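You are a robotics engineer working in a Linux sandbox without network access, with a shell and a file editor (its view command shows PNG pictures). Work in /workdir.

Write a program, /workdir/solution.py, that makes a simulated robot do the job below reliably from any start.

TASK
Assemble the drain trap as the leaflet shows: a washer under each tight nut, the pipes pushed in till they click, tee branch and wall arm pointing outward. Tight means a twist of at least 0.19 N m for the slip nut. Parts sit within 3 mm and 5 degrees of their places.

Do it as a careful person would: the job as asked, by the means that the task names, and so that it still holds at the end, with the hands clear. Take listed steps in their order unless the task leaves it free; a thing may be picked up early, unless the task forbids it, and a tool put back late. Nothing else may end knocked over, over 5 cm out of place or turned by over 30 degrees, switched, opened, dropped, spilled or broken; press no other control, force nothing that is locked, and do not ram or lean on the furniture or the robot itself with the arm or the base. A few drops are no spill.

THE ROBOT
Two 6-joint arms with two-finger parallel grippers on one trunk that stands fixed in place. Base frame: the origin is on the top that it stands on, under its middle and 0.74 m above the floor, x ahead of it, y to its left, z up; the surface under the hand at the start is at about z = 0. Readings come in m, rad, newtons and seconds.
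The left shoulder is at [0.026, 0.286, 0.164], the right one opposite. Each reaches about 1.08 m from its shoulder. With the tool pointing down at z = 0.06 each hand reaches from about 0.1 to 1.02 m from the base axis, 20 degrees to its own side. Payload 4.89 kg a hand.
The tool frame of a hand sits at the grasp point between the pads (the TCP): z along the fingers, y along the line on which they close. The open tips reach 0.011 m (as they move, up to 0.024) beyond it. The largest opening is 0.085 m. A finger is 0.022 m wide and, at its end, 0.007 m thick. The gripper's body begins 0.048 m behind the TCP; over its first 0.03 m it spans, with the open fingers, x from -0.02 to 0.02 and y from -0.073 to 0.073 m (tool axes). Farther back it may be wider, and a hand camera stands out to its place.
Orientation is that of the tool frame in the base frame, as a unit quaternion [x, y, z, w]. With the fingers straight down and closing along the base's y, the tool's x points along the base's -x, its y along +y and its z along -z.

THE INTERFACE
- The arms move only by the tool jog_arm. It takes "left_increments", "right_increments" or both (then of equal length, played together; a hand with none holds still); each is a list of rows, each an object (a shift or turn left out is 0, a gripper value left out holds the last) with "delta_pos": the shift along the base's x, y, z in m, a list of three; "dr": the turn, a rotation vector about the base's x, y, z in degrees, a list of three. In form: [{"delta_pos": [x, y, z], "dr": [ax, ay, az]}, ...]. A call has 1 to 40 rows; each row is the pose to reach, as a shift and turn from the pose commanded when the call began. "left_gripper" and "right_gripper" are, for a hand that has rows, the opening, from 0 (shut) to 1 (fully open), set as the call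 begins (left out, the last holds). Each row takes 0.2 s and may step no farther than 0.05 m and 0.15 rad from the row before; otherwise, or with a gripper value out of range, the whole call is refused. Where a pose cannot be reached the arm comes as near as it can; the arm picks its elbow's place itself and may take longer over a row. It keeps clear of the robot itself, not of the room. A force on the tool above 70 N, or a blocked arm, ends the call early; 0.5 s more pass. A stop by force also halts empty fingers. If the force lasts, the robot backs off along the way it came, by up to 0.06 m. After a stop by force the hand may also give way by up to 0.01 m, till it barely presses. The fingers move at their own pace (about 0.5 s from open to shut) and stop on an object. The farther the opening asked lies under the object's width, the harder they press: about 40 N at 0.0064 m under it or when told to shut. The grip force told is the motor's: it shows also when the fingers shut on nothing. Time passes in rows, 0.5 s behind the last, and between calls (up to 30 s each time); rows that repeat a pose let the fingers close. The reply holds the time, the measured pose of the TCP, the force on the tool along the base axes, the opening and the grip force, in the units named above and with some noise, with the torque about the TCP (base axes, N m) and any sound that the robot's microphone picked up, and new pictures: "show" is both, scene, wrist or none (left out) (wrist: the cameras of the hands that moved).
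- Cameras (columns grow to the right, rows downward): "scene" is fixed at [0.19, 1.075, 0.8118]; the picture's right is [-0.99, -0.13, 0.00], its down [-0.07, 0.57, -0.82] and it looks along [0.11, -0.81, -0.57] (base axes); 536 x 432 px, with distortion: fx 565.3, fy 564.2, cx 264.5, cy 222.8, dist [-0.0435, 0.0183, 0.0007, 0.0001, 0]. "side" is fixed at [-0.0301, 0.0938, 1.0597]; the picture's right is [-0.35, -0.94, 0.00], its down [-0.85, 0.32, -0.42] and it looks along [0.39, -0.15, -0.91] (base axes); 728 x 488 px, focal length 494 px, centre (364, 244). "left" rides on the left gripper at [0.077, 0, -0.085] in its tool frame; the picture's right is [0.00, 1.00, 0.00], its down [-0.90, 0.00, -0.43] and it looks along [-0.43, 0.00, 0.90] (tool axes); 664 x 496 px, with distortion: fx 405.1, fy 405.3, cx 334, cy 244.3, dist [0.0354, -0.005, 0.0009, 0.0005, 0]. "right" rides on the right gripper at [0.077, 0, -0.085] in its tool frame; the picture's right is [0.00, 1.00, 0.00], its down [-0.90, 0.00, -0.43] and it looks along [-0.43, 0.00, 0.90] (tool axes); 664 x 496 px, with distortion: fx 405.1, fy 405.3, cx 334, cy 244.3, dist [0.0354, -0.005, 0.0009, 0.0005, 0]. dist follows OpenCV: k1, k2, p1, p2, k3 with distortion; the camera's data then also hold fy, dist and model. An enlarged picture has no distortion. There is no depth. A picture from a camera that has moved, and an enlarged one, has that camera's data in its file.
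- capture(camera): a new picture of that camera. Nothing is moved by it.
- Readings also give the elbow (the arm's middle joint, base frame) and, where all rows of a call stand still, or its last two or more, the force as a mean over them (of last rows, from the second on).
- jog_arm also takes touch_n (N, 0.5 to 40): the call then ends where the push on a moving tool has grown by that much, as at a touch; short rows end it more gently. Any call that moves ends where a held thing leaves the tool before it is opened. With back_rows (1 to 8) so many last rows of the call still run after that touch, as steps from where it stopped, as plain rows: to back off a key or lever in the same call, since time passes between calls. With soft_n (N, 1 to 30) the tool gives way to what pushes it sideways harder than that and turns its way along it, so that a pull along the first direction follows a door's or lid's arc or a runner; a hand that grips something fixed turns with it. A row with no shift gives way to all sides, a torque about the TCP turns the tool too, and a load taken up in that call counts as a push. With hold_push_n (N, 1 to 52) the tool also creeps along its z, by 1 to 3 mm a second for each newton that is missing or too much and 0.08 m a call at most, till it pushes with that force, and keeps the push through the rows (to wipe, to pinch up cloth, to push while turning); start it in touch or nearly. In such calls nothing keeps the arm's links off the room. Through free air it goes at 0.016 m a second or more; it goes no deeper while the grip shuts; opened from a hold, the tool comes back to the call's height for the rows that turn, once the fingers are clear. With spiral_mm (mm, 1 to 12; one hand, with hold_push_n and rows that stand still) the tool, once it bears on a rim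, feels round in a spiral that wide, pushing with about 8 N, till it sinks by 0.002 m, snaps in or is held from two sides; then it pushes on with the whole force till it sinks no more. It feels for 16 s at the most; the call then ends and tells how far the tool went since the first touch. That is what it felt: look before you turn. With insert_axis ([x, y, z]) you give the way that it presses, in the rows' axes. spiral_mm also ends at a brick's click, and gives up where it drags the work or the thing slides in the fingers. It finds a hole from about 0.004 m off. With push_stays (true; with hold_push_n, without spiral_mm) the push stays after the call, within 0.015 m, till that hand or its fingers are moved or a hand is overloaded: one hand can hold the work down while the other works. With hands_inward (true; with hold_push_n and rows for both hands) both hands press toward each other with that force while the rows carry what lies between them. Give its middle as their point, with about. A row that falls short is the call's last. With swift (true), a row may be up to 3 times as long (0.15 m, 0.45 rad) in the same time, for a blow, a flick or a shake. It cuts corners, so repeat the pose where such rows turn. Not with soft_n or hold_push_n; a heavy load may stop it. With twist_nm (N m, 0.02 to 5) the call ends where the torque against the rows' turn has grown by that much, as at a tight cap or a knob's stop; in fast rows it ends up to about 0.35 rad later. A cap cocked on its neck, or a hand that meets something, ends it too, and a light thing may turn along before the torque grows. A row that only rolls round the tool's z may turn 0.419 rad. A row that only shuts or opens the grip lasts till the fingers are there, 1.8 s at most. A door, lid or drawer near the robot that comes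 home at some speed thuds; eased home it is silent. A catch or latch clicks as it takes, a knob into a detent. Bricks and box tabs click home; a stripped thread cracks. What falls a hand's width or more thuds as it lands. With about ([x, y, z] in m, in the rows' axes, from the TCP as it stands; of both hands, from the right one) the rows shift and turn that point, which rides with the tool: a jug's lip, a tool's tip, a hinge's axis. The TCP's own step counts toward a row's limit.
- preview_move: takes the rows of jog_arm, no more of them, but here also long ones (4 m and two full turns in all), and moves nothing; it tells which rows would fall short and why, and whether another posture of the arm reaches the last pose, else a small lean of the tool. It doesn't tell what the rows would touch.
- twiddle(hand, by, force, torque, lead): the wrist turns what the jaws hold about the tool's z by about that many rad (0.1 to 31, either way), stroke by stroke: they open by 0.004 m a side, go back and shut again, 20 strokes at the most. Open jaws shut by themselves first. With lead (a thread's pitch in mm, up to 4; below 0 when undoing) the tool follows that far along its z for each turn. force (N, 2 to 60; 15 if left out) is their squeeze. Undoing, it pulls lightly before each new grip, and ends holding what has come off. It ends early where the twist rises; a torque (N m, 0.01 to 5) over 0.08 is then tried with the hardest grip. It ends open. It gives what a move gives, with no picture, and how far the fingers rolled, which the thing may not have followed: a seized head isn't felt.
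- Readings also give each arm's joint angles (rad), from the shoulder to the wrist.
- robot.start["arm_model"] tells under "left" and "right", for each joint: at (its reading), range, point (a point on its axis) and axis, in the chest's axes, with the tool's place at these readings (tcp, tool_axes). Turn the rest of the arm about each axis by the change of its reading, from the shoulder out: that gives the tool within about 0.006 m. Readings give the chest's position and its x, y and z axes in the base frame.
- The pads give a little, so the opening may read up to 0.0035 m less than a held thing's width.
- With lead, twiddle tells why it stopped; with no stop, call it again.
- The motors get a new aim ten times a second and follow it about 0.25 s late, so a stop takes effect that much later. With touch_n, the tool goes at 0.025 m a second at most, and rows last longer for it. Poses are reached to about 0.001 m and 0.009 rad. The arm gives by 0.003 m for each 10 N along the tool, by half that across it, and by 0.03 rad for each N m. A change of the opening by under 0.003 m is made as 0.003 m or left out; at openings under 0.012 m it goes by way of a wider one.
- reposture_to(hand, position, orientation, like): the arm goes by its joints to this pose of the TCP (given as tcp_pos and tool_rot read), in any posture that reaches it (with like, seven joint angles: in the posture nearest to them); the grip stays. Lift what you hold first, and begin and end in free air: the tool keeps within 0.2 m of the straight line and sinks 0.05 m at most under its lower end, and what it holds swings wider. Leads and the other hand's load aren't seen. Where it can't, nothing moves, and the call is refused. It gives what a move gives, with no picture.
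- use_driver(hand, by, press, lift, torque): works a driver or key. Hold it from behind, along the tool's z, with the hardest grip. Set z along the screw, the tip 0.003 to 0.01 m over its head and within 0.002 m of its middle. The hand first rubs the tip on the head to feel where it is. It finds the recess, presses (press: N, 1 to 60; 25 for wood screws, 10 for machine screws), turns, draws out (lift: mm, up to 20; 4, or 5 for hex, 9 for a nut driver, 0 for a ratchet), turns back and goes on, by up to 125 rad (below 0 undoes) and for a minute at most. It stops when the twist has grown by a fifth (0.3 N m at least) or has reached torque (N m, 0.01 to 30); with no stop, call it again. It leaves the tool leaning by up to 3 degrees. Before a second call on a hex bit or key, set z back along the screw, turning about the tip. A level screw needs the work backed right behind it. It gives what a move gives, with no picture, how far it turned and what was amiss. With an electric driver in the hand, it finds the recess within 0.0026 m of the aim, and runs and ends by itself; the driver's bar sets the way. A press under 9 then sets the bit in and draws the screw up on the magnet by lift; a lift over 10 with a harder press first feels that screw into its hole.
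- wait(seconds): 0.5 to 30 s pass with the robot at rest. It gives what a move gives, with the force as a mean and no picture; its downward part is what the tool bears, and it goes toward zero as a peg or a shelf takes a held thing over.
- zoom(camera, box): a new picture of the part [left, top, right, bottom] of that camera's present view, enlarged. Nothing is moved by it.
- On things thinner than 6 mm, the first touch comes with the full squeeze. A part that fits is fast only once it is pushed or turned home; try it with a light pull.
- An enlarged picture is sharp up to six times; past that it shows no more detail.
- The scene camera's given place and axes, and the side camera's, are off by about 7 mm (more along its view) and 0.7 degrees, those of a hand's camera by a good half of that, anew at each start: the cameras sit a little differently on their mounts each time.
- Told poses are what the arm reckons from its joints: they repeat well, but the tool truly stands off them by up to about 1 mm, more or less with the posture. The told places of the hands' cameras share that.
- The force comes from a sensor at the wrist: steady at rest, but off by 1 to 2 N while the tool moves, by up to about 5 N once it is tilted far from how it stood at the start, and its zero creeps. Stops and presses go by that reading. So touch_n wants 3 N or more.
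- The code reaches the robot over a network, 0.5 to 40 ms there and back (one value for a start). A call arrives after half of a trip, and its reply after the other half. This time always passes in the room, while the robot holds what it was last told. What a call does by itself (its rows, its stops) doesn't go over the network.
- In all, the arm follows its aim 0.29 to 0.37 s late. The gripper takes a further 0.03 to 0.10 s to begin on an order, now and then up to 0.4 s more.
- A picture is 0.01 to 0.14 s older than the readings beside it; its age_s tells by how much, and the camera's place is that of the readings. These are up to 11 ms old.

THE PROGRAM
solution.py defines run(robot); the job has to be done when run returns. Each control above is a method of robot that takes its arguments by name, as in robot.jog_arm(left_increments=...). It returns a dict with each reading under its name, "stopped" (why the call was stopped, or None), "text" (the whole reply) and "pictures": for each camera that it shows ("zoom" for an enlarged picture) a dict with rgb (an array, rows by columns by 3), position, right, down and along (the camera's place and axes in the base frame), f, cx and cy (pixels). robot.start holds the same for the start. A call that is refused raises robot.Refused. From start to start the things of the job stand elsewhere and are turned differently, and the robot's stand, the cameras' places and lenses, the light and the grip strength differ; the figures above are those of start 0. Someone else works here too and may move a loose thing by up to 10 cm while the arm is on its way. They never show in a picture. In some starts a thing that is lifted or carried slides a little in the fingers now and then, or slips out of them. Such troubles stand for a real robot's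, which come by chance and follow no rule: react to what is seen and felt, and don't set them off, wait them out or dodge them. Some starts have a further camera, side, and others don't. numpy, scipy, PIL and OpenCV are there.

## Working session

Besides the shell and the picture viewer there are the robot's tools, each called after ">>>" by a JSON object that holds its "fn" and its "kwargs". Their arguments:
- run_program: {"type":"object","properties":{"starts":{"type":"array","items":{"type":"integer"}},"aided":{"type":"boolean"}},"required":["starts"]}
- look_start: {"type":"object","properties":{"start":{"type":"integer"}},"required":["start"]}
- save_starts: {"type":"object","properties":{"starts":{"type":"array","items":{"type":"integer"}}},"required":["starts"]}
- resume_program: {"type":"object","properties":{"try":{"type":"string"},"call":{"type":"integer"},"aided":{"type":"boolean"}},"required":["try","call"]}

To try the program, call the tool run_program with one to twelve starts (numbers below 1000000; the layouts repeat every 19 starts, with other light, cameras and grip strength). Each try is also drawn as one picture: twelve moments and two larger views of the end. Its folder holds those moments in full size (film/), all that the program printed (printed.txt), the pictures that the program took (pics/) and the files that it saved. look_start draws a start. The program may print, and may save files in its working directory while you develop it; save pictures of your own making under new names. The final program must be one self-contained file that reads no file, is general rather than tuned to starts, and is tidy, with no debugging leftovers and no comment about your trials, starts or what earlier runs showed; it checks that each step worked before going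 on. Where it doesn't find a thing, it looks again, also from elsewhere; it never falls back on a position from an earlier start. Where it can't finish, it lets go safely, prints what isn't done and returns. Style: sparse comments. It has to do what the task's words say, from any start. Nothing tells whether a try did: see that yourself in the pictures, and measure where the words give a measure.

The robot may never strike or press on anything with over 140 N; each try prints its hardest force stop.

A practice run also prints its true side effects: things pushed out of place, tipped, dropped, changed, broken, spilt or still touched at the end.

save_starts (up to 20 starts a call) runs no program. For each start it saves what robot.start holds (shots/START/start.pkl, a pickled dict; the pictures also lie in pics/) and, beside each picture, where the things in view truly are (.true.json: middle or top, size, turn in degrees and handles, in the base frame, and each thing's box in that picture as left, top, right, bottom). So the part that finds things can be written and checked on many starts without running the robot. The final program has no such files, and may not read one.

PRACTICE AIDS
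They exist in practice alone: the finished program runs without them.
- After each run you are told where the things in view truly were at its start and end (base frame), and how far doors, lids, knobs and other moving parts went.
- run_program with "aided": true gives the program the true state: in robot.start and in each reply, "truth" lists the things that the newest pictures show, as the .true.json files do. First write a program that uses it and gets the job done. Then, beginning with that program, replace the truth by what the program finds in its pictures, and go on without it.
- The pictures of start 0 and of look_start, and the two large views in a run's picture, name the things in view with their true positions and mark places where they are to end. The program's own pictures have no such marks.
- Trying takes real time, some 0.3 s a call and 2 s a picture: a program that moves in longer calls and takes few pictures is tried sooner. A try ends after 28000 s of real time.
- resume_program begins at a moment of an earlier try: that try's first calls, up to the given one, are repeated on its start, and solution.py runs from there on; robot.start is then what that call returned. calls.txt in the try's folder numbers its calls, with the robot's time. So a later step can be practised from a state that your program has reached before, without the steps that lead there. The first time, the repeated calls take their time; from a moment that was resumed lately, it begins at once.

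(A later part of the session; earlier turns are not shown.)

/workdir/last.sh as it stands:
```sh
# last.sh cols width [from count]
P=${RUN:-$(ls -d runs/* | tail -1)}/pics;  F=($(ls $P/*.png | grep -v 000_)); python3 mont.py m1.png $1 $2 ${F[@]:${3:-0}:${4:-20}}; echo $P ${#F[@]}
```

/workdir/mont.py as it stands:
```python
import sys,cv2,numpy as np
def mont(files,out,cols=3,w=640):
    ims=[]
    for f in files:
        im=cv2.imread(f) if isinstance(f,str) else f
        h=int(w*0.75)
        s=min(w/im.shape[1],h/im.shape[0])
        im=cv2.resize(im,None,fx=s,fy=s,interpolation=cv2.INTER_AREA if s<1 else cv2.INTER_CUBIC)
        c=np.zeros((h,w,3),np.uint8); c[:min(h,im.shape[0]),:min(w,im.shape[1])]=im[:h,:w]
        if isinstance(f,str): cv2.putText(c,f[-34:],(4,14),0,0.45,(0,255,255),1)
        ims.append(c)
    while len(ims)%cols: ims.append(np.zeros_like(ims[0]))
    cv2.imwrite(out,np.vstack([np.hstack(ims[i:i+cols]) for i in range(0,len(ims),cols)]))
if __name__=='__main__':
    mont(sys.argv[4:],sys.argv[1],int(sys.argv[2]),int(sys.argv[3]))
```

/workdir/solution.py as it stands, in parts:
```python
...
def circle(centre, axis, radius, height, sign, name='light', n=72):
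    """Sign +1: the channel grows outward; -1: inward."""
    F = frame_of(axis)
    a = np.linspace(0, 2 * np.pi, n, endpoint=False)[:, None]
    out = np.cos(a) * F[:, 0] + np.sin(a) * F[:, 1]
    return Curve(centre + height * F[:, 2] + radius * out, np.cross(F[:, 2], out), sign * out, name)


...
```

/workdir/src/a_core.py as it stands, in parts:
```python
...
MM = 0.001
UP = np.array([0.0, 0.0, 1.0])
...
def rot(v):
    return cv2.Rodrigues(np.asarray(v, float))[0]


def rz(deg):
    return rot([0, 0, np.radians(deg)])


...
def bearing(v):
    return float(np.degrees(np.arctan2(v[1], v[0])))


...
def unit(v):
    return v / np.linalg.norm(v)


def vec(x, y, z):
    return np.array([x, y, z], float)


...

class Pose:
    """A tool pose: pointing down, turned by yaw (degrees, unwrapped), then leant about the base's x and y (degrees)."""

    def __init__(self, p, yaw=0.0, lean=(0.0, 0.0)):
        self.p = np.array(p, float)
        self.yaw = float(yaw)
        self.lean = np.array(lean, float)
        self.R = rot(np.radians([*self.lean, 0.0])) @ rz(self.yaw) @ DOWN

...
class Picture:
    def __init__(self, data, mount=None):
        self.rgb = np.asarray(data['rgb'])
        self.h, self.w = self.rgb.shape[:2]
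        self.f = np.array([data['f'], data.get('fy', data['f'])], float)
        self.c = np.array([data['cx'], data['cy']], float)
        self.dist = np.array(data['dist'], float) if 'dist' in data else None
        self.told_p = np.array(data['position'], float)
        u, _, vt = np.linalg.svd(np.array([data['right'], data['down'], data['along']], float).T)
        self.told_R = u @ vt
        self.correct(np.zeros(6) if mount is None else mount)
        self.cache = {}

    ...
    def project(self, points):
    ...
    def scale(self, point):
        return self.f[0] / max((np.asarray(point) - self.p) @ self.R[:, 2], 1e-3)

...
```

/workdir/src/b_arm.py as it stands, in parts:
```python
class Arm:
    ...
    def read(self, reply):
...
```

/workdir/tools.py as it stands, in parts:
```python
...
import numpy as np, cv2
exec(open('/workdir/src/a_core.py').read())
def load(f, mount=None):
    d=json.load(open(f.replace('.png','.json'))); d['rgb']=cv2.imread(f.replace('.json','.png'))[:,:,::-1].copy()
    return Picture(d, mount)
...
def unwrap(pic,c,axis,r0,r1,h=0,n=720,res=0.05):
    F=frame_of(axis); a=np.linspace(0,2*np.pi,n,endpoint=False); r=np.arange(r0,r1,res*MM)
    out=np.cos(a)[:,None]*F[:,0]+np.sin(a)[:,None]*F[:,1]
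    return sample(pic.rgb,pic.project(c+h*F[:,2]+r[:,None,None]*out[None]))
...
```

```bash
cd /workdir && cut -c1-220 runs/016_start0/printed.txt | head -42
```

```text
0 l t283.2 [180.5  13.2 229.6] yaw -210.7 [ 0.2 -0.3] F [-0.3  0.  -0.1] T [-0.03 -0.06 -0.01] w 49.6 g 35.4 {}
1 l t284.4 [180.7  13.2 228.3] yaw -210.7 [ 0.2 -0.3] F [-0.4 -0.1 -0.1] T [-0.01 -0.05  0.  ] w 49.6 g 34.8 {}
2 l t285.7 [180.7  13.2 228.1] yaw -210.7 [ 0.2 -0.3] F [-0.4  0.  -0.1] T [-0.03 -0.05  0.  ] w 49.6 g 34.8 {}
3 l t287.0 [180.7  13.2 226.8] yaw -210.7 [ 0.2 -0.3] F [-0.1 -0.2 -0.3] T [ 0.   -0.02  0.01] w 49.6 g 34.7 {}
4 l t288.3 [180.7  13.2 225.7] yaw -210.7 [ 0.  -0.3] F [-0.4  0.1 -0.6] T [-0.05 -0.06  0.  ] w 49.6 g 34.4 {}
5 l t289.6 [180.3  13.4 224.9] yaw -210.7 [ 0.2 -0.2] F [-1.   0.4  0.2] T [-0.04 -0.02  0.  ] w 49.6 g 35.0 {}
6 l t290.9 [180.2  13.3 223.9] yaw -210.7 [ 0.2 -0.2] F [-0.4  0.3 -0.5] T [ 0.    0.07 -0.02] w 49.6 g 34.5 {}
7 l t292.2 [180.2  13.3 222.4] yaw -210.7 [ 0.  -0.3] F [-0.4  0.4 -0.6] T [-0.04  0.02 -0.02] w 49.6 g 34.6 {}
8 l t293.5 [180.1  13.5 221.2] yaw -210.7 [ 0.2 -0.3] F [-0.1  0.9 -0.6] T [-0.14  0.    0.01] w 49.6 g 34.6 {}
9 l t294.8 [180.1  13.5 221.2] yaw -210.7 [ 0.  -0.3] F [-0.1  0.9 -0.8] T [-0.14  0.    0.  ] w 49.6 g 34.7 {}
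10 l t296.0 [180.1  13.3 220.1] yaw -210.7 [ 0.2 -0.3] F [-0.1  0.4 -0.6] T [-0.07 -0.01  0.  ] w 49.6 g 34.8 {}
11 l t297.3 [180.   13.6 219. ] yaw -210.7 [ 0.2 -0.3] F [ 0.1  0.3 -1. ] T [-0.07  0.02 -0.01] w 49.6 g 34.8 {}
12 l t298.6 [180.2  13.4 217.5] yaw -210.7 [ 0.  -0.3] F [ 0.4 -0.2 -0.8] T [0.   0.06 0.  ] w 49.6 g 34.8 {}
13 l t299.9 [180.1  13.4 216.3] yaw -210.7 [ 0.2 -0.3] F [ 0.   0.  -0.5] T [-0.02  0.   -0.01] w 49.6 g 35.1 {}
14 l t301.2 [180.1  13.4 216. ] yaw -210.7 [ 0.2 -0.3] F [ 0.2  0.1 -0.3] T [-0.02  0.03 -0.01] w 49.6 g 34.2 {}
15 l t302.5 [180.   13.4 214.7] yaw -210.7 [ 0.2 -0.3] F [-0.2  0.4 -0.2] T [-0.08 -0.01  0.  ] w 49.6 g 34.9 {}
16 l t303.8 [179.8  13.6 213.9] yaw -210.7 [ 0.  -0.3] F [-0.3  0.6  0.1] T [-0.09  0.05  0.01] w 49.6 g 34.7 {}
17 l t305.1 [180.1  13.8 212.4] yaw -210.7 [ 0.2 -0.2] F [-1.   0.  -0.4] T [ 0.05 -0.02  0.01] w 49.6 g 34.8 {}
18 l t306.3 [180.1  13.7 212.4] yaw -210.7 [ 0.2 -0.2] F [-1.   0.  -0.4] T [ 0.04 -0.02  0.  ] w 49.6 g 34.9 {}
19 l t307.6 [180.   13.6 211.2] yaw -210.7 [ 0.  -0.3] F [-0.6  0.3 -0.7] T [-0.03 -0.02  0.01] w 49.6 g 35.0 {}
20 l t308.9 [179.8  13.6 210.1] yaw -210.7 [ 0.  -0.3] F [-0.2 -0.1 -0.8] T [0. 0. 0.] w 49.6 g 34.7 {}
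21 l t310.2 [179.9  13.8 208.8] yaw -210.7 [ 0.  -0.3] F [-0.1  0.1 -0.8] T [-0.03 -0.01  0.  ] w 49.6 g 34.3 {}
22 l t311.5 [180.1  13.6 207.6] yaw -210.7 [ 0.  -0.3] F [-0.3  0.3 -0.5] T [-0.08 -0.04 -0.01] w 49.6 g 34.8 {}
23 l t312.8 [179.8  13.6 206.2] yaw -210.7 [ 0.  -0.3] F [ 0.  -0.1 -0.5] T [0.   0.03 0.01] w 49.6 g 34.8 {}
24 l t314.1 [179.8  13.6 206.2] yaw -210.7 [ 0.  -0.3] F [ 0.4  0.2 -0.7] T [-0.06  0.05  0.01] w 49.6 g 34.5 {}
25 l t315.4 [179.9  13.7 204.9] yaw -210.7 [ 0.  -0.3] F [ 0.   0.  -0.6] T [-0.04  0.01 -0.01] w 49.6 g 35.0 {}
26 l t316.6 [180.   13.6 203.7] yaw -210.7 [ 0.  -0.3] F [-0.1  0.  -0.6] T [-0.03 -0.02  0.01] w 49.6 g 33.8 {}
27 l t317.9 [179.9  13.4 202.4] yaw -210.7 [ 0.  -0.3] F [-0.4 -0.1 -0.6] T [ 0.   -0.04  0.  ] w 49.6 g 34.6 {}
28 l t319.2 [180.   13.7 201.1] yaw -210.7 [ 0.2 -0.3] F [-0.1 -0.3 -0.5] T [ 0.02 -0.01  0.  ] w 49.6 g 34.8 {}
29 l t320.5 [180.   13.6 201.2] yaw -210.7 [ 0.  -0.3] F [ 0.2 -0.3 -0.7] T [0.02 0.03 0.  ] w 49.6 g 34.5 {}
30 l t321.8 [179.9  13.6 199.9] yaw -210.7 [ 0.2 -0.3] F [ 0.1 -0.1 -0.7] T [-0.01  0.01  0.01] w 49.6 g 35.3 {}
31 l t323.1 [179.8  13.6 198.6] yaw -210.7 [ 0.2 -0.3] F [-0.1 -0.3 -0.6] T [ 0.01 -0.02  0.  ] w 49.6 g 34.5 {}
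32 l t324.4 [179.8  13.7 197.3] yaw -210.7 [ 0.2 -0.2] F [-0.4 -0.1 -0.5] T [0.   0.04 0.  ] w 49.6 g 34.4 {}
33 l t325.6 [179.8  13.7 197.3] yaw -210.7 [ 0.2 -0.2] F [-0.5  0.  -0.4] T [-0.01  0.01  0.  ] w 49.6 g 34.5 {}
34 l t326.9 [180.3  13.8 196.4] yaw -210.9 [ 0.2 -0.1] F [-0.8 -0.2  2.2] T [ 0.05  0.17 -0.01] w 49.6 g 35.0 {}
35 l t328.2 [180.3  13.8 196.4] yaw -210.9 [ 0.2 -0.1] F [-1.3 -0.1  2.2] T [ 0.05  0.1  -0.01] w 49.6 g 34.8 {}
36 l t329.5 [180.3  13.6 196.2] yaw -210.9 [ 0.2 -0.1] F [-0.9  0.2  5. ] T [ 0.1   0.17 -0.01] w 49.6 g 34.3 {}
37 l t330.8 [180.3  13.5 196.1] yaw -210.9 [0.3 0. ] F [-1.2  0.6  7.6] T [0.14 0.18 0.  ] w 49.6 g 34.5 {}
38 l t332.1 [180.2  13.2 196.2] yaw -210.9 [ 0.2 -0.1] F [-1.4  0.9  9.9] T [ 0.13  0.18 -0.01] w 49.6 g 34.3 {}
39 l t333.4 [180.5  12.9 196.1] yaw -210.9 [ 0.2 -0.1] F [-1.2  0.9 12.2] T [ 0.14  0.19 -0.01] w 49.6 g 34.4 {}
40 l t334.7 [180.6  13.1 196. ] yaw -210.9 [ 0.1 -0.1] F [-2.   0.2 14.4] T [ 0.1   0.16 -0.01] w 49.6 g 35.1 {}
41 l t335.9 [181.2  12.1 195.8] yaw -210.9 [ 0.  -0.3] F [-1.6  1.4 16.5] T [0.07 0.13 0.01] w 49.6 g 34.5 {}
```

```bash
cd /workdir && cut -c1-260 runs/016_start0/printed.txt | sed -n 43,55p; bash last.sh 2 700 2 2
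```

```text
42 l t337.2 [181.3  12.6 194.7] yaw -210.9 [-0.1 -0.3] F [ 0.8  2.5 16.8] T [0.03 0.13 0.03] w 49.6 g 35.1 {'heard': 'snap'}
43 l t338.5 [181.3  12.6 194.6] yaw -210.7 [-0.1 -0.4] F [ 0.1  1.9 19.1] T [0.08 0.14 0.03] w 49.6 g 34.6 {}
44 l t339.8 [181.3  12.5 194.5] yaw -210.7 [-0.1 -0.4] F [-0.2  2.6 21.4] T [0.03 0.12 0.05] w 49.6 g 34.7 {}
45 l t341.1 [181.4  12.6 194.1] yaw -210.6 [-0.3 -0.5] F [-0.9  2.7 21.8] T [0.   0.04 0.13] w 49.6 g 34.3 {}
46 l t342.4 [181.4  12.5 193.3] yaw -210.5 [-0.3 -0.5] F [-0.9  2.8 22.7] T [-0.01  0.03  0.14] w 49.6 g 34.7 {}
47 l t343.7 [181.3  12.4 192.5] yaw -210.5 [-0.3 -0.5] F [-0.9  2.7 22.6] T [-0.01  0.    0.16] w 49.6 g 34.8 {}
48 l t345.0 [181.8  12.4 191.4] yaw -210.5 [-0.3 -0.5] F [-0.9  2.6 22.4] T [-0.02  0.    0.16] w 49.6 g 34.7 {}
49 l t346.2 [181.8  12.2 190.8] yaw -210.5 [-0.3 -0.5] F [-0.7  2.6 22.6] T [-0.01  0.03  0.16] w 49.6 g 34.5 {}
50 l t347.5 [181.9  12.1 189. ] yaw -210.5 [-0.4 -0.6] F [-0.4  2.6 22.6] T [-0.01  0.05  0.17] w 49.6 g 34.1 {}
51 l t348.8 [181.8  11.9 188.4] yaw -210.5 [-0.4 -0.6] F [-0.7  2.9 22.6] T [-0.03  0.05  0.17] w 49.3 g 33.8 {}
52 l t350.1 [182.   12.  187.7] yaw -210.5 [-0.4 -0.6] F [-0.7  2.9 22.5] T [-0.01  0.05  0.17] w 49.3 g 34.3 {}
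53 l t351.4 [182.   12.1 186.9] yaw -210.5 [-0.4 -0.6] F [-0.7 -0.6 22.4] T [0.   0.03 0.17] w 49.3 g 33.8 {}
54 l t352.7 [181.9  12.  184.5] yaw -210.5 [-0.4 -0.6] F [-0.2 -0.4 21.6] T [-0.09  0.07  0.16] w 49.3 g 33.1 {}
runs/016_start0/pics 3
```

View /workdir/m1.png

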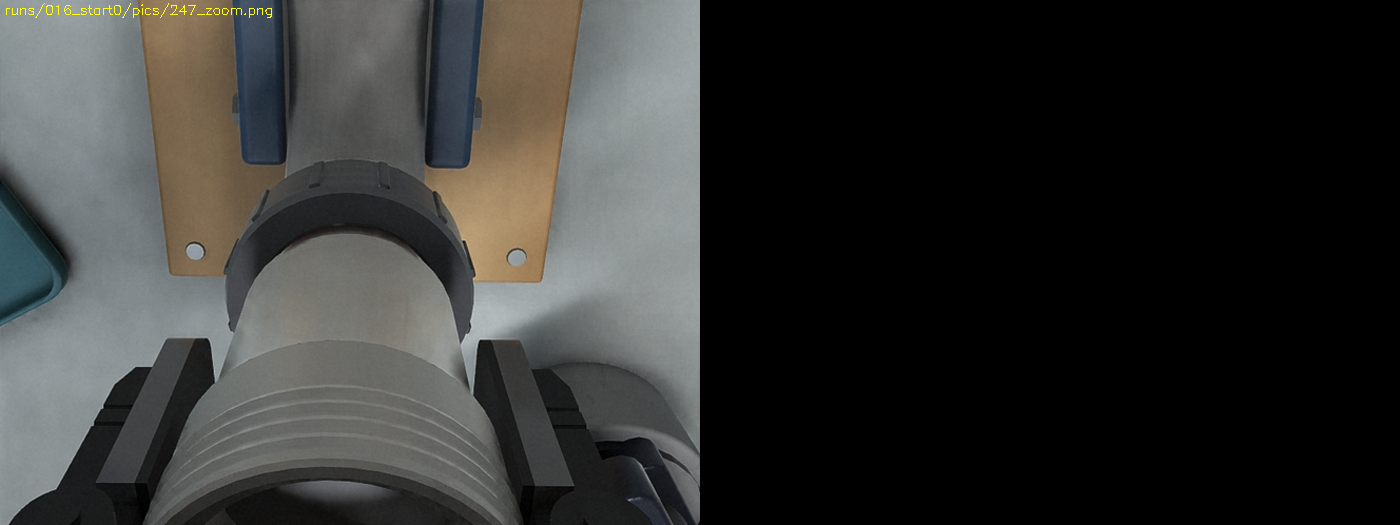

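```bash
cd /workdir && cat > t2.py <<'E'
from tools import *
CAL=np.load('cal0.npy')
def show(items):
    rows=[]
    for f,c,r0,r1 in items:
        p=load(f,CAL[:6]); u=unwrap(p,np.array(c)*MM,UP,r0*MM,r1*MM,n=1000,res=0.05)
        u=np.clip((u/255.)**0.6*255,0,255).astype(np.uint8).copy()
        for r in range(int(r0)+1,int(r1)+1):
            y=int((r-r0)/0.05); cv2.line(u,(0,y),(12,y),(255,255,0),1); cv2.putText(u,str(r),(14,y+4),0,0.4,(255,255,0),1)
        rows.append(u)
    cv2.imwrite('m1.png',np.vstack(rows)[:,:,::-1])
show([('runs/015_start0/pics/139_zoom.png',(180.57,12.78,127),17,30),('runs/012_start0/pics/089_zoom.png',(227.72,-260.08,24),16,31),('runs/009_start0/pics/042_zoom.png',(246.28,195.46,32.8),16,26),('runs/015_start0/pics/146_zoom.png',(343.19,283.88,114),16,27)])
E
python3 t2.py
```

```text
(no output)
```

View /workdir/m1.png

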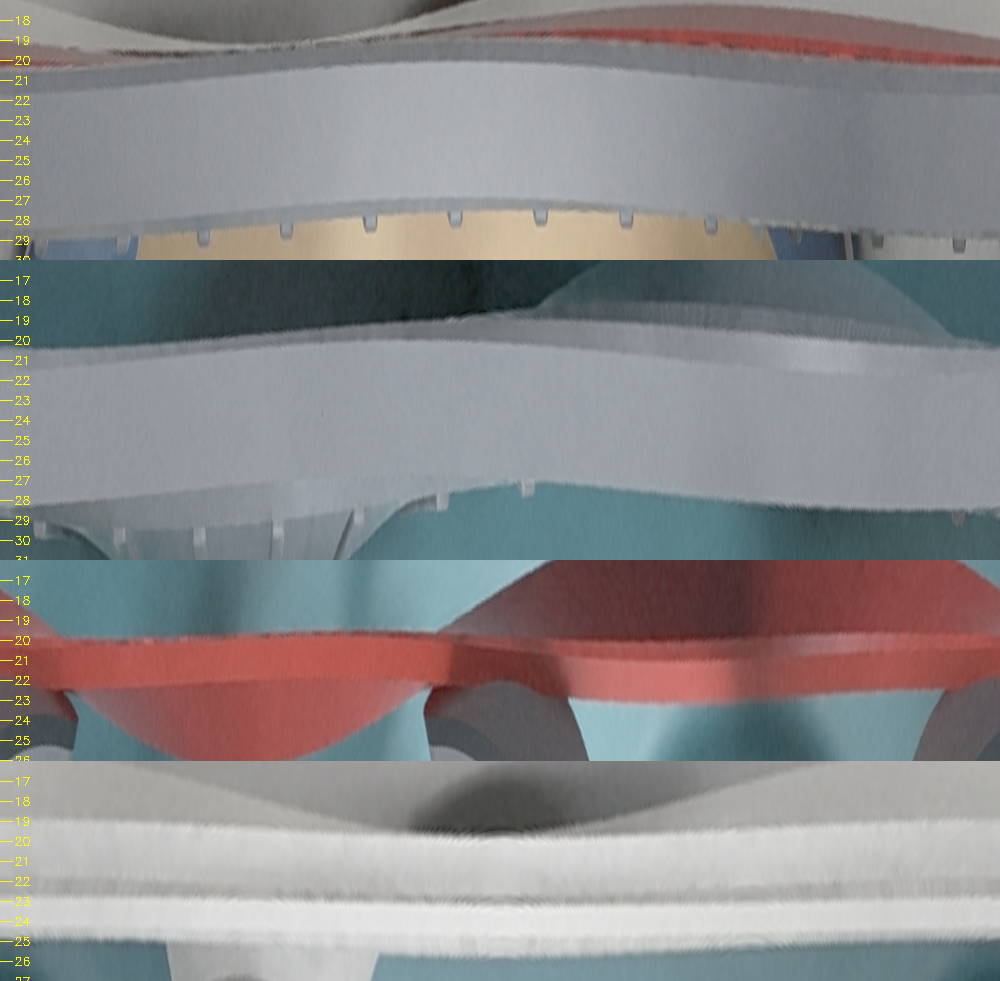

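```bash
cd /workdir && cp src/c_fit.py c_fit_old.py && cat > src/c_fit.py <<'E'


def sample(image, uv):
    uv = np.asarray(uv, np.float32)
    rows = uv.reshape(-1, uv.shape[-2], 2)
    out = cv2.remap(image, rows[..., 0].copy(), rows[..., 1].copy(), cv2.INTER_LINEAR, borderMode=cv2.BORDER_REPLICATE)
    return out.reshape(uv.shape[:-1] + image.shape[2:])


def channels(pic):
    """Logarithm of brightness, redness and yellowness; shade changes only the first."""
    if pic.channels is None:
        rgb = cv2.GaussianBlur(pic.rgb.astype(np.float32), (0, 0), 1.0)
        r, g, b = (np.log(rgb[..., i] + 12.0) for i in range(3))
        pic.channels = np.dstack([np.log(rgb.mean(2) + 12.0), r - g, g - b])
    return pic.channels


def strength(change, polarity):
    """How well a change of the channels fits an edge; a polarity of zeros takes any change."""
    polarity = polarity.reshape(polarity.shape[:1] + (1,) * (change.ndim - 2) + (3,))
    return np.where(polarity.any(-1), np.sum(change * polarity, -1), np.linalg.norm(change, axis=-1) - 0.01)


def frame_of(axis):
    axis = unit(np.asarray(axis, float))
    side = unit(np.cross([0.0, 1.0, 0.0] if abs(axis[1]) < 0.9 else [1.0, 0.0, 0.0], axis))
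    return np.stack([side, np.cross(axis, side), axis], 1)


ANY, LIGHTER, REDDER = np.zeros(3), vec(1, 0, 0), vec(0, 1, 0)


class Shape:
    """Edges and bulk of a thing in its own frame, given in mm. A polarity is the change of colour going outward."""

    def __init__(self):
        self.blocks, self.tubes = [], []

    def add(self, points, tangents, out, radius, polarity, outline=0):
        n = len(points)
        self.blocks.append((points * MM, tangents, out, np.full(n, radius * MM), np.tile(polarity, (n, 1)),
                            np.full(n, outline), np.full(n, len(self.blocks))))
        (self.points, self.tangents, self.out, self.radius, self.polarity, self.outline,
         self.block) = map(np.concatenate, zip(*self.blocks))
        return self

    def rim(self, radius, height, polarity=ANY, outline=0, origin=(0, 0, 0), axis=UP, n=60):
        """With outline +1 or -1, only the arc counts whose outward side faces toward or away from the camera."""
        F = frame_of(axis)
        a = (np.arange(n)[:, None] + 0.5) * 2 * np.pi / n
        out = np.cos(a) * F[:, 0] + np.sin(a) * F[:, 1]
        return self.add(origin + height * F[:, 2] + radius * out, np.cross(F[:, 2], out), out, 0, polarity, outline)

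    def flanks(self, line, radius):
        """The two outlines of a pipe that runs along the line."""
        tangents = np.gradient(line, axis=0)
        tangents /= np.linalg.norm(tangents, axis=1, keepdims=True)
        for sign in (1, -1):
            self.add(line, sign * tangents, tangents, radius, ANY)
        return self

    def bulk(self, inner, outer, start, end):
        start, end = np.array(start) * MM, np.array(end) * MM
        self.tubes.append((start, unit(end - start), np.linalg.norm(end - start), inner * MM, outer * MM))
        return self

    def pipe(self, radius, start, end):
        n = max(4, int(np.linalg.norm(np.subtract(end, start)) / 2.5))
        return self.flanks(np.linspace(start, end, 2 * n + 1)[1::2], radius).bulk(0, radius, start, end)


class Thing:
    def __init__(self, shape, p, R=np.eye(3)):
        self.shape, self.p, self.R = shape, np.array(p, float), R

    @property
    def axis(self):
        return self.R[:, 2]

    @property
    def yaw(self):
        return bearing(self.R[:, 0])

    @property
    def tilt(self):
        return float(np.degrees(np.arccos(np.clip(self.R[2, 2], -1, 1))))

    def world(self, local):
        return self.p + np.asarray(local) @ self.R.T

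    def changed(self, x):
        return Thing(self.shape, self.p + x[:3], rot(x[3:]) @ self.R)

    def edges(self, eye):
        s = self.shape
        points, tangents, out = self.world(s.points), s.tangents @ self.R.T, s.out @ self.R.T
        round_ = s.radius > 0
        if round_.any():
            t, r = tangents[round_], s.radius[round_, None]
            to = eye - points[round_]
            to -= t * np.sum(to * t, 1, keepdims=True)
            far = np.maximum(np.linalg.norm(to, axis=1, keepdims=True), 1.01 * r)
            out[round_] = to * r / far ** 2 + np.cross(t, to / far) * np.sqrt(1 - (r / far) ** 2)
            points[round_] += r * out[round_]
        return points, tangents, out

    def fills(self, points):
        local = (points - self.p) @ self.R
        inside = np.zeros(points.shape[:-1], bool)
        for start, axis, length, inner, outer in self.shape.tubes:
            h = (local - start) @ axis
            r2 = np.sum((local - start) ** 2, -1) - h * h
            inside |= (h > 0) & (h < length) & (r2 >= inner ** 2 + 2 * inner * 0.4 * MM) & (r2 < (outer - 0.4 * MM) ** 2)
        return inside


class Fingers:
    def __init__(self, pose, width):
        self.pose, self.width = pose, width

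    def fills(self, points):
        x, y, z = np.moveaxis(np.abs(self.pose.local(points) - [0, 0, tip_reach(self.width) - 0.05]), -1, 0)
        y = y - self.width / 2
        return (x < 0.0125) & (z < 0.0515) & (y > -0.0015) & (y < np.where(z > 0.04, 0.011, 0.03))


RAY = np.concatenate([np.arange(1.2, 12, 1.2), np.arange(12, 150, 3.0)]) * MM


class Sight:
    """The edges of a thing as one picture shows them."""

    def __init__(self, pic, thing, others=()):
        self.pic, self.thing = pic, thing
        points, tangents, out = thing.edges(pic.p)
        to = pic.p - points
        to /= np.linalg.norm(to, axis=1, keepdims=True)
        use = (thing.shape.outline * np.sum(to * out, 1) >= 0)
        rays = points[:, None] + RAY[None, :, None] * to[:, None]
        for body in (thing, *others):
            use &= ~body.fills(rays).any(1)
        self.due = int(use.sum())
        self.use = use & pic.inside(pic.project(points), 4)
        self.points, self.polarity = points[self.use], thing.shape.polarity[self.use]
        self.uv = pic.project(self.points)
        self.along = pic.project(self.points + 1e-4 * tangents[self.use]) - self.uv
        self.along /= np.linalg.norm(self.along, axis=1, keepdims=True) + 1e-12
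        normal = self.along[:, ::-1] * [1, -1]
        self.normal = normal * np.sign(np.sum(normal * (pic.project(self.points + 1e-4 * out[self.use]) - self.uv), 1))[:, None]
        self.scale = pic.scale(thing.p)

    def scores(self, shifts, blur):
        """How well the edges match under each of the small shifts (m)."""
        if not len(self.uv):
            return np.zeros(len(shifts))
        image = channels(self.pic)
        gap = max(1.0, blur * self.scale)
        if gap > 1.5:
            image = cv2.GaussianBlur(image, (0, 0), 0.7 * gap)
        J = np.stack([self.pic.project(self.points + d) - self.uv for d in np.eye(3) * MM], 1) / MM
        uv = self.uv[:, None] + np.einsum('sk,nkj->nsj', shifts, J)
        change = sample(image, uv + gap * self.normal[:, None]) - sample(image, uv - gap * self.normal[:, None])
        value = strength(change, self.polarity)
        return np.mean(np.sign(value) * np.sqrt(np.minimum(np.abs(value), 0.2)) * self.pic.inside(uv), 0)

    def match(self, reach):
        """Finds, for each point, the best edge in the picture within reach (m)."""
        self.found, self.weight = self.uv, np.zeros(len(self.uv))
        if not len(self.uv):
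            return self
        span = max(2.0, reach * self.scale)
        s = np.arange(-np.ceil(span) - 1.5, np.ceil(span) + 1.6, 0.5)
        lines = self.uv[:, None] + s[None, :, None] * self.normal[:, None]
        profile = np.mean([sample(channels(self.pic), lines + t * self.along[:, None]) for t in (-3, -1.5, 0, 1.5, 3)], 0)
        slope = strength(profile[:, 4:] - profile[:, :-4], self.polarity)
        s = s[2:-2]
        peak = (slope[:, 1:-1] >= slope[:, :-2]) & (slope[:, 1:-1] > slope[:, 2:])
        merit = np.where(peak, np.sqrt(np.clip(slope[:, 1:-1], 0, 0.25)), 0) * np.exp(-0.5 * (s[1:-1] / span) ** 2)
        i, k = np.arange(len(merit)), merit.argmax(1) + 1
        a, b, c = slope[i, k - 1], slope[i, k], slope[i, k + 1]
        offset = s[k] + 0.25 * (a - c) / np.minimum(a - 2 * b + c, -1e-9)
        self.found = self.uv + np.clip(offset, -span, span)[:, None] * self.normal
        self.weight = np.clip((b - 0.012) / 0.06, 0, 1) * (merit.max(1) > 0)
        return self

    def misses(self, thing):
        uv = self.pic.project(thing.edges(self.pic.p)[0][self.use])
        return np.sum((uv - self.found) * self.normal, 1) / self.scale


class Fit:
    """Fits the n numbers of model(x), which yields (picture, thing, things in the way), to the edges in the pictures.
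    The numbers are scaled so that 1 is a likely size."""

    def __init__(self, model, n, reaches=(1.2, 0.8, 0.5, 0.4, 0.4), x=None):
        x = np.zeros(n) if x is None else np.array(x, float)
        for reach in np.array(reaches) * MM:
            sights = [Sight(*seen).match(reach) for seen in model(x)]
            weight = np.concatenate([s.weight for s in sights])

            def misses(v):
                return np.concatenate([s.misses(seen[1]) for s, seen in zip(sights, model(v))])

            r0 = misses(x)
            J = np.stack([(misses(x + d) - r0) / 1e-3 for d in np.eye(n) * 1e-3], 1)
            step = np.zeros(n)
            for soft in max(reach, 1.5 / min(s.scale for s in sights)) * np.array([1, 0.5, 0.3, 0.25, 0.25]):
                w = weight / (1 + ((r0 + J @ step) / soft) ** 2) ** 2 / (0.5 * MM) ** 2
                step = -np.linalg.solve(J.T @ (w[:, None] * J) + np.eye(n), J.T @ (w * r0) + x)
            x = x + step
        self.x, self.sights = x, sights
        self.miss = misses(x)
        limit = np.concatenate([np.full(len(s.uv), max(0.25 * MM, 0.7 / s.scale)) for s in sights])
        self.good = (weight > 0.1) & (np.abs(self.miss) < limit)
        self.share = self.good.sum() / max(len(weight), 0.6 * sum(s.due for s in sights), 1)


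def locate(pics, thing, others=(), span=(6, 6, 0), turn=(0, 0, 0), axes=np.eye(3)):
    """The thing, sought within span (mm) and turn (degrees) of where it is thought to be, and the share of its edges seen."""
    span = np.array(span, float) * MM
    spread = np.concatenate([np.maximum(span, 0.02 * MM), np.radians(np.maximum(turn, 0.01))])
    start = thing
    for reach in (span, np.minimum(span, span.max() / 6)):
        step = max(reach.max() / 9, 0.25 * MM)
        grid = [np.arange(-(r // d), r // d + 1) * d for r, d in zip(reach, (step, step, max(2 * step, reach[2] / 2.01)))]
        shifts = np.stack(np.meshgrid(*grid), -1).reshape(-1, 3) @ axes.T
        best = sum(Sight(pic, start, others).scores(shifts, 0.6 * step) for pic in pics).argmax()
        start = Thing(thing.shape, start.p + shifts[best], thing.R)

    def placed(x):
        return thing.changed(((x * spread).reshape(2, 3) @ axes.T).ravel())

    first = np.concatenate([(start.p - thing.p) @ axes, np.zeros(3)]) / spread
    wide = (4.0, 2.0) if max(turn) > 2 and thing.shape.size > 0.04 else ()
    fit = Fit(lambda x: [(pic, placed(x), others) for pic in pics], 6, wide + (1.2, 0.8, 0.5, 0.4, 0.4), first)
    found = placed(fit.x)
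    found.share, found.fit = fit.share, fit
    return found
E
python3 - <<'E'
s=open('/workdir/src/a_core.py').read()
s=s.replace("self.cache = {}","self.channels = None")
s=s.replace('''class Pose:''','''def tip_reach(width):
    """How far the fingertips stand beyond the TCP at this opening."""
    return float(np.interp(width, [0.02, 0.038, 0.044, 0.052, 0.07, 0.085], [0.0243, 0.0232, 0.0222, 0.0208, 0.0165, 0.011]))


class Pose:''')
open('/workdir/src/a_core.py','w').write(s)
s=open('/workdir/src/c_fit.py').read()
s=s.replace("self.block) = map(np.concatenate, zip(*self.blocks))\n","self.block) = map(np.concatenate, zip(*self.blocks))\n        self.size = float(np.linalg.norm(self.points, axis=1).max())\n")
open('/workdir/src/c_fit.py','w').write(s)
E
cat >> tools.py <<'E'
def draw(fit, k=None, zoom=1):
    out=[]; i=0
    for s in fit.sights:
        im=np.clip((s.pic.rgb/255.)**0.7*255,0,255).astype(np.uint8)[:,:,::-1].copy()
        g=fit.good[i:i+len(s.uv)]; i+=len(s.uv)
        prev=[o for o in out if o[0] is s.pic]
        if prev: im=prev[0][1]
        else: out.append((s.pic,im))
        for uv,ok in zip(s.uv,g): cv2.circle(im,tuple(int(v*16) for v in uv),22,(0,255,0) if ok else (255,0,255),-1,cv2.LINE_AA,4)
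    return [o[1] for o in out]
def parts(fit):
    b=np.concatenate([s.thing.shape.block[s.use] for s in fit.sights])
    return ' '.join('%d:%d/%d'%(k,fit.good[b==k].sum(),(b==k).sum()) for k in np.unique(b))
from mont import mont
np.set_printoptions(suppress=True,linewidth=200,precision=2)
E
cat > t3.py <<'E'
from tools import *
CAL=np.load('cal0.npy'); L=lambda f: load('runs/'+f,CAL[:6])
def geo(make, g0, obs, spread=0.5, tilt=0):
    g0=np.array(g0,float); n=len(g0); sh=make(g0)
    things=[locate(pics,Thing(sh,np.array(c)*MM,rz(yaw)),span=(3,3,0)) for pics,c,yaw in obs]
    def model(x):
        s=make(g0+x[:n]*spread)
        return [(p,Thing(s,t.p+x[n+4*i:n+4*i+3]*[2*MM,2*MM,0.1*MM],rz(t.yaw+x[n+4*i+3]*2)),()) for i,t in enumerate(things) for p in obs[i][0]]
    f=Fit(model,n+4*len(obs),(3,2,1.5,1,0.8,0.5,0.4,0.4,0.4) if spread>1 else (0.8,0.6,0.5,0.4,0.4,0.4))
    print(g0+f.x[:n]*spread,'share %.2f'%f.share,parts(f)); 
    for i,t in enumerate(things): print('   ',(t.p+f.x[n+4*i:n+4*i+3]*[2*MM,2*MM,0.1*MM])*1e3,t.yaw+f.x[n+4*i+3]*2)
    return draw(f)
def nut(g): return Shape().rim(g[0],0).rim(g[1],g[2],outline=1 if 0 else 0).rim(g[3],g[4]).rim(g[3],-20,outline=1).bulk(g[0]-0.6,g[3]-.3,(0,0,0),(0,0,-3)).bulk(25.5,g[3],(0,0,-1),(0,0,-20))
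def washer(g): return Shape().rim(g[0],0,-REDDER,-1).rim(g[4],-9,-REDDER,1).rim(g[1],g[2],REDDER,1).rim(g[3],-9,REDDER,-1).bulk(19.8,22.4,(0,0,0),(0,0,-9))
def tail(g): return Shape().rim(g[0],0,-LIGHTER).rim(g[1],0,LIGHTER).rim(g[0],g[2],outline=1).bulk(0,g[0],(0,0,0),(0,0,g[2])).pipe(g[3],(0,0,-3),(0,0,-58))
def tee(g):
    s=Shape().rim(g[0],g[1]).rim(22.8,0,LIGHTER).rim(19.4,-3,LIGHTER).bulk(22.8,25,(0,0,0),(0,0,-3)).bulk(0,25,(0,0,-3.3),(0,0,g[2]))
    s.rim(g[3],g[2],outline=1).pipe(g[4],(0,0,g[2]),(0,0,g[5])).rim(g[4],g[5],outline=1).bulk(0,19,(0,0,-70),(0,0,-110))
    X=vec(1,0,0); o=vec(0,0,g[6])
    s.pipe(g[7],o+g[8]*X,o+g[9]*X).rim(g[7],g[9],origin=o,axis=X).rim(g[7],g[8],origin=o,axis=X).bulk(0,21,o,o+g[8]*X)
    return s
if __name__=='__main__':
    ims=[]
    ims+=geo(nut,[20.7,19.7,-1,28,-0.7],[([L('015_start0/pics/139_zoom.png')],(180.57,12.78,127),0),([L('012_start0/pics/089_zoom.png')],(227.72,-260.08,24),0),([L('012_start0/pics/096_zoom.png')],(227.72,-260.08,24),0)])
    ims+=geo(washer,[22.5,19.5,-0.5,19.5,22.5],[([L('009_start0/pics/042_zoom.png')],(246.28,195.46,32.8),0),([L('003_start0/pics/017_zoom.png'),L('003_start0/pics/022_zoom.png')],(248,268,13),0)])
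    ims+=geo(tail,[22.5,17,-3,19],[([L('003_start0/pics/016_zoom.png'),L('003_start0/pics/020_zoom.png')],(338,194,89),0)])
    ims+=geo(tee,[25.2,-1,-24,25,21,-75,-42,23,32,52],[([L('003_start0/pics/015_zoom.png'),L('003_start0/pics/019_zoom.png'),L('015_start0/pics/146_zoom.png'),L('015_start0/pics/154_zoom.png')],(343.2,283.9,114),88)],spread=3)
    mont(ims,'m1.png',4,500)
E
time python3 t3.py
```

```text
[20.86 19.78 -1.04 27.8  -0.22] share 0.78 0:157/180 1:138/180 2:150/180 3:15/46
    [181.42  12.55 127.  ] 8.34919007371507e-05
    [ 228.46 -260.57   24.  ] 7.234206986648619e-05
    [ 227.84 -261.2    24.01] -0.0001525200686287496
[22.55 19.33 -0.45 19.95 22.03] share 0.71 0:68/103 1:65/78 2:68/78 3:51/98
    [246.23 195.52  32.8 ] -2.597030865561259e-05
    [249.41 267.83  13.02] 4.2623541273078626e-05
[22.64 16.95 -3.   19.25] share 0.55 0:67/120 1:69/120 2:19/53 3:10/27 4:26/27
    [339.54 194.01  88.99] -1.08656466167262e-05Traceback (most recent call last):
  File "/workdir/t3.py", line 27, in <module>
    ims+=geo(tee,[25.2,-1,-24,25,21,-75,-42,23,32,52],[([L('003_start0/pics/015_zoom.png'),L('003_start0/pics/019_zoom.png'),L('015_start0/pics/146_zoom.png'),L('015_start0/pics/154_zoom.png')],(343.2,283.9,114),88)],spread=3)
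         ~~~^^^^^^^^^^^^^^^^^^^^^^^^^^^^^^^^^^^^^^^^^^^^^^^^^^^^^^^^^^^^^^^^^^^^^^^^^^^^^^^^^^^^^^^^^^^^^^^^^^^^^^^^^^^^^^^^^^^^^^^^^^^^^^^^^^^^^^^^^^^^^^^^^^^^^^^^^^^^^^^^^^^^^^^^^^^^^^^^^^^^^^^^^^^^^^^^^^^^^^^^^^^^^^^^^^^^^^
  File "/workdir/t3.py", line 9, in geo
    f=Fit(model,n+4*len(obs),(3,2,1.5,1,0.8,0.5,0.4,0.4,0.4) if spread>1 else (0.8,0.6,0.5,0.4,0.4,0.4))
  File "<string>", line 207, in __init__
  File "<string>", line 204, in misses
  File "<string>", line 189, in misses
IndexError: boolean index did not match indexed array along axis 0; size of axis is 474 but size of corresponding boolean axis is 476

real	0m1.482s
user	0m1.506s
sys	0m0.093s
```

View /workdir/m1.png

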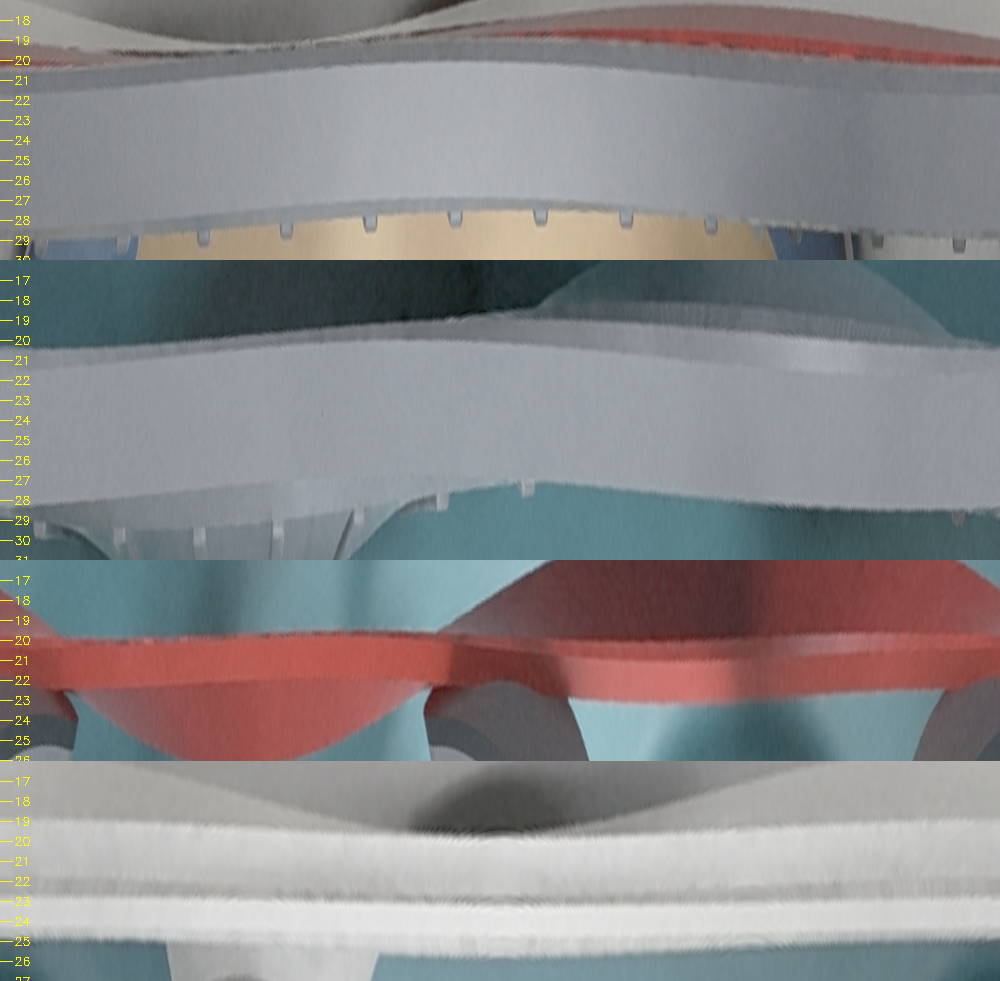

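```bash
cd /workdir && python3 - <<'E'
s=open('src/c_fit.py').read()
s=s.replace("""    def pipe(self, radius, start, end):
        n = max(4, int(np.linalg.norm(np.subtract(end, start)) / 2.5))
""","""    def pipe(self, radius, start, end, n=16):
""")
open('src/c_fit.py','w').write(s)
E
time python3 t3.py
```

```text
[20.86 19.78 -1.04 27.8  -0.22] share 0.78 0:157/180 1:138/180 2:150/180 3:15/46
    [181.42  12.55 127.  ] 8.34919007371507e-05
    [ 228.46 -260.57   24.  ] 7.234206986648619e-05
    [ 227.84 -261.2    24.01] -0.0001525200686287496
[22.55 19.33 -0.45 19.95 22.03] share 0.71 0:68/103 1:65/78 2:68/78 3:51/98
    [246.23 195.52  32.8 ] -2.597030865561259e-05
    [249.41 267.83  13.02] 4.2623541273078626e-05
[22.64 16.95 -2.99 19.24] share 0.54 0:67/120 1:68/120 2:19/53 3:7/20 4:19/20
    [339.54 194.01  89.  ] -1.0866058269685584e-05
[ 25.19   0.38 -23.26  24.98  22.58 -78.52 -46.05  21.53  31.89  52.02] share 0.54 0:152/240 1:96/240 2:89/233 3:31/51 4:1/7 5:14/17 6:11/28 7:57/64 8:48/64 9:87/156 10:84/132
    [342.99 284.15 114.  ] 87.91682645842415
real	0m2.076s
user	0m2.105s
sys	0m0.066s
```

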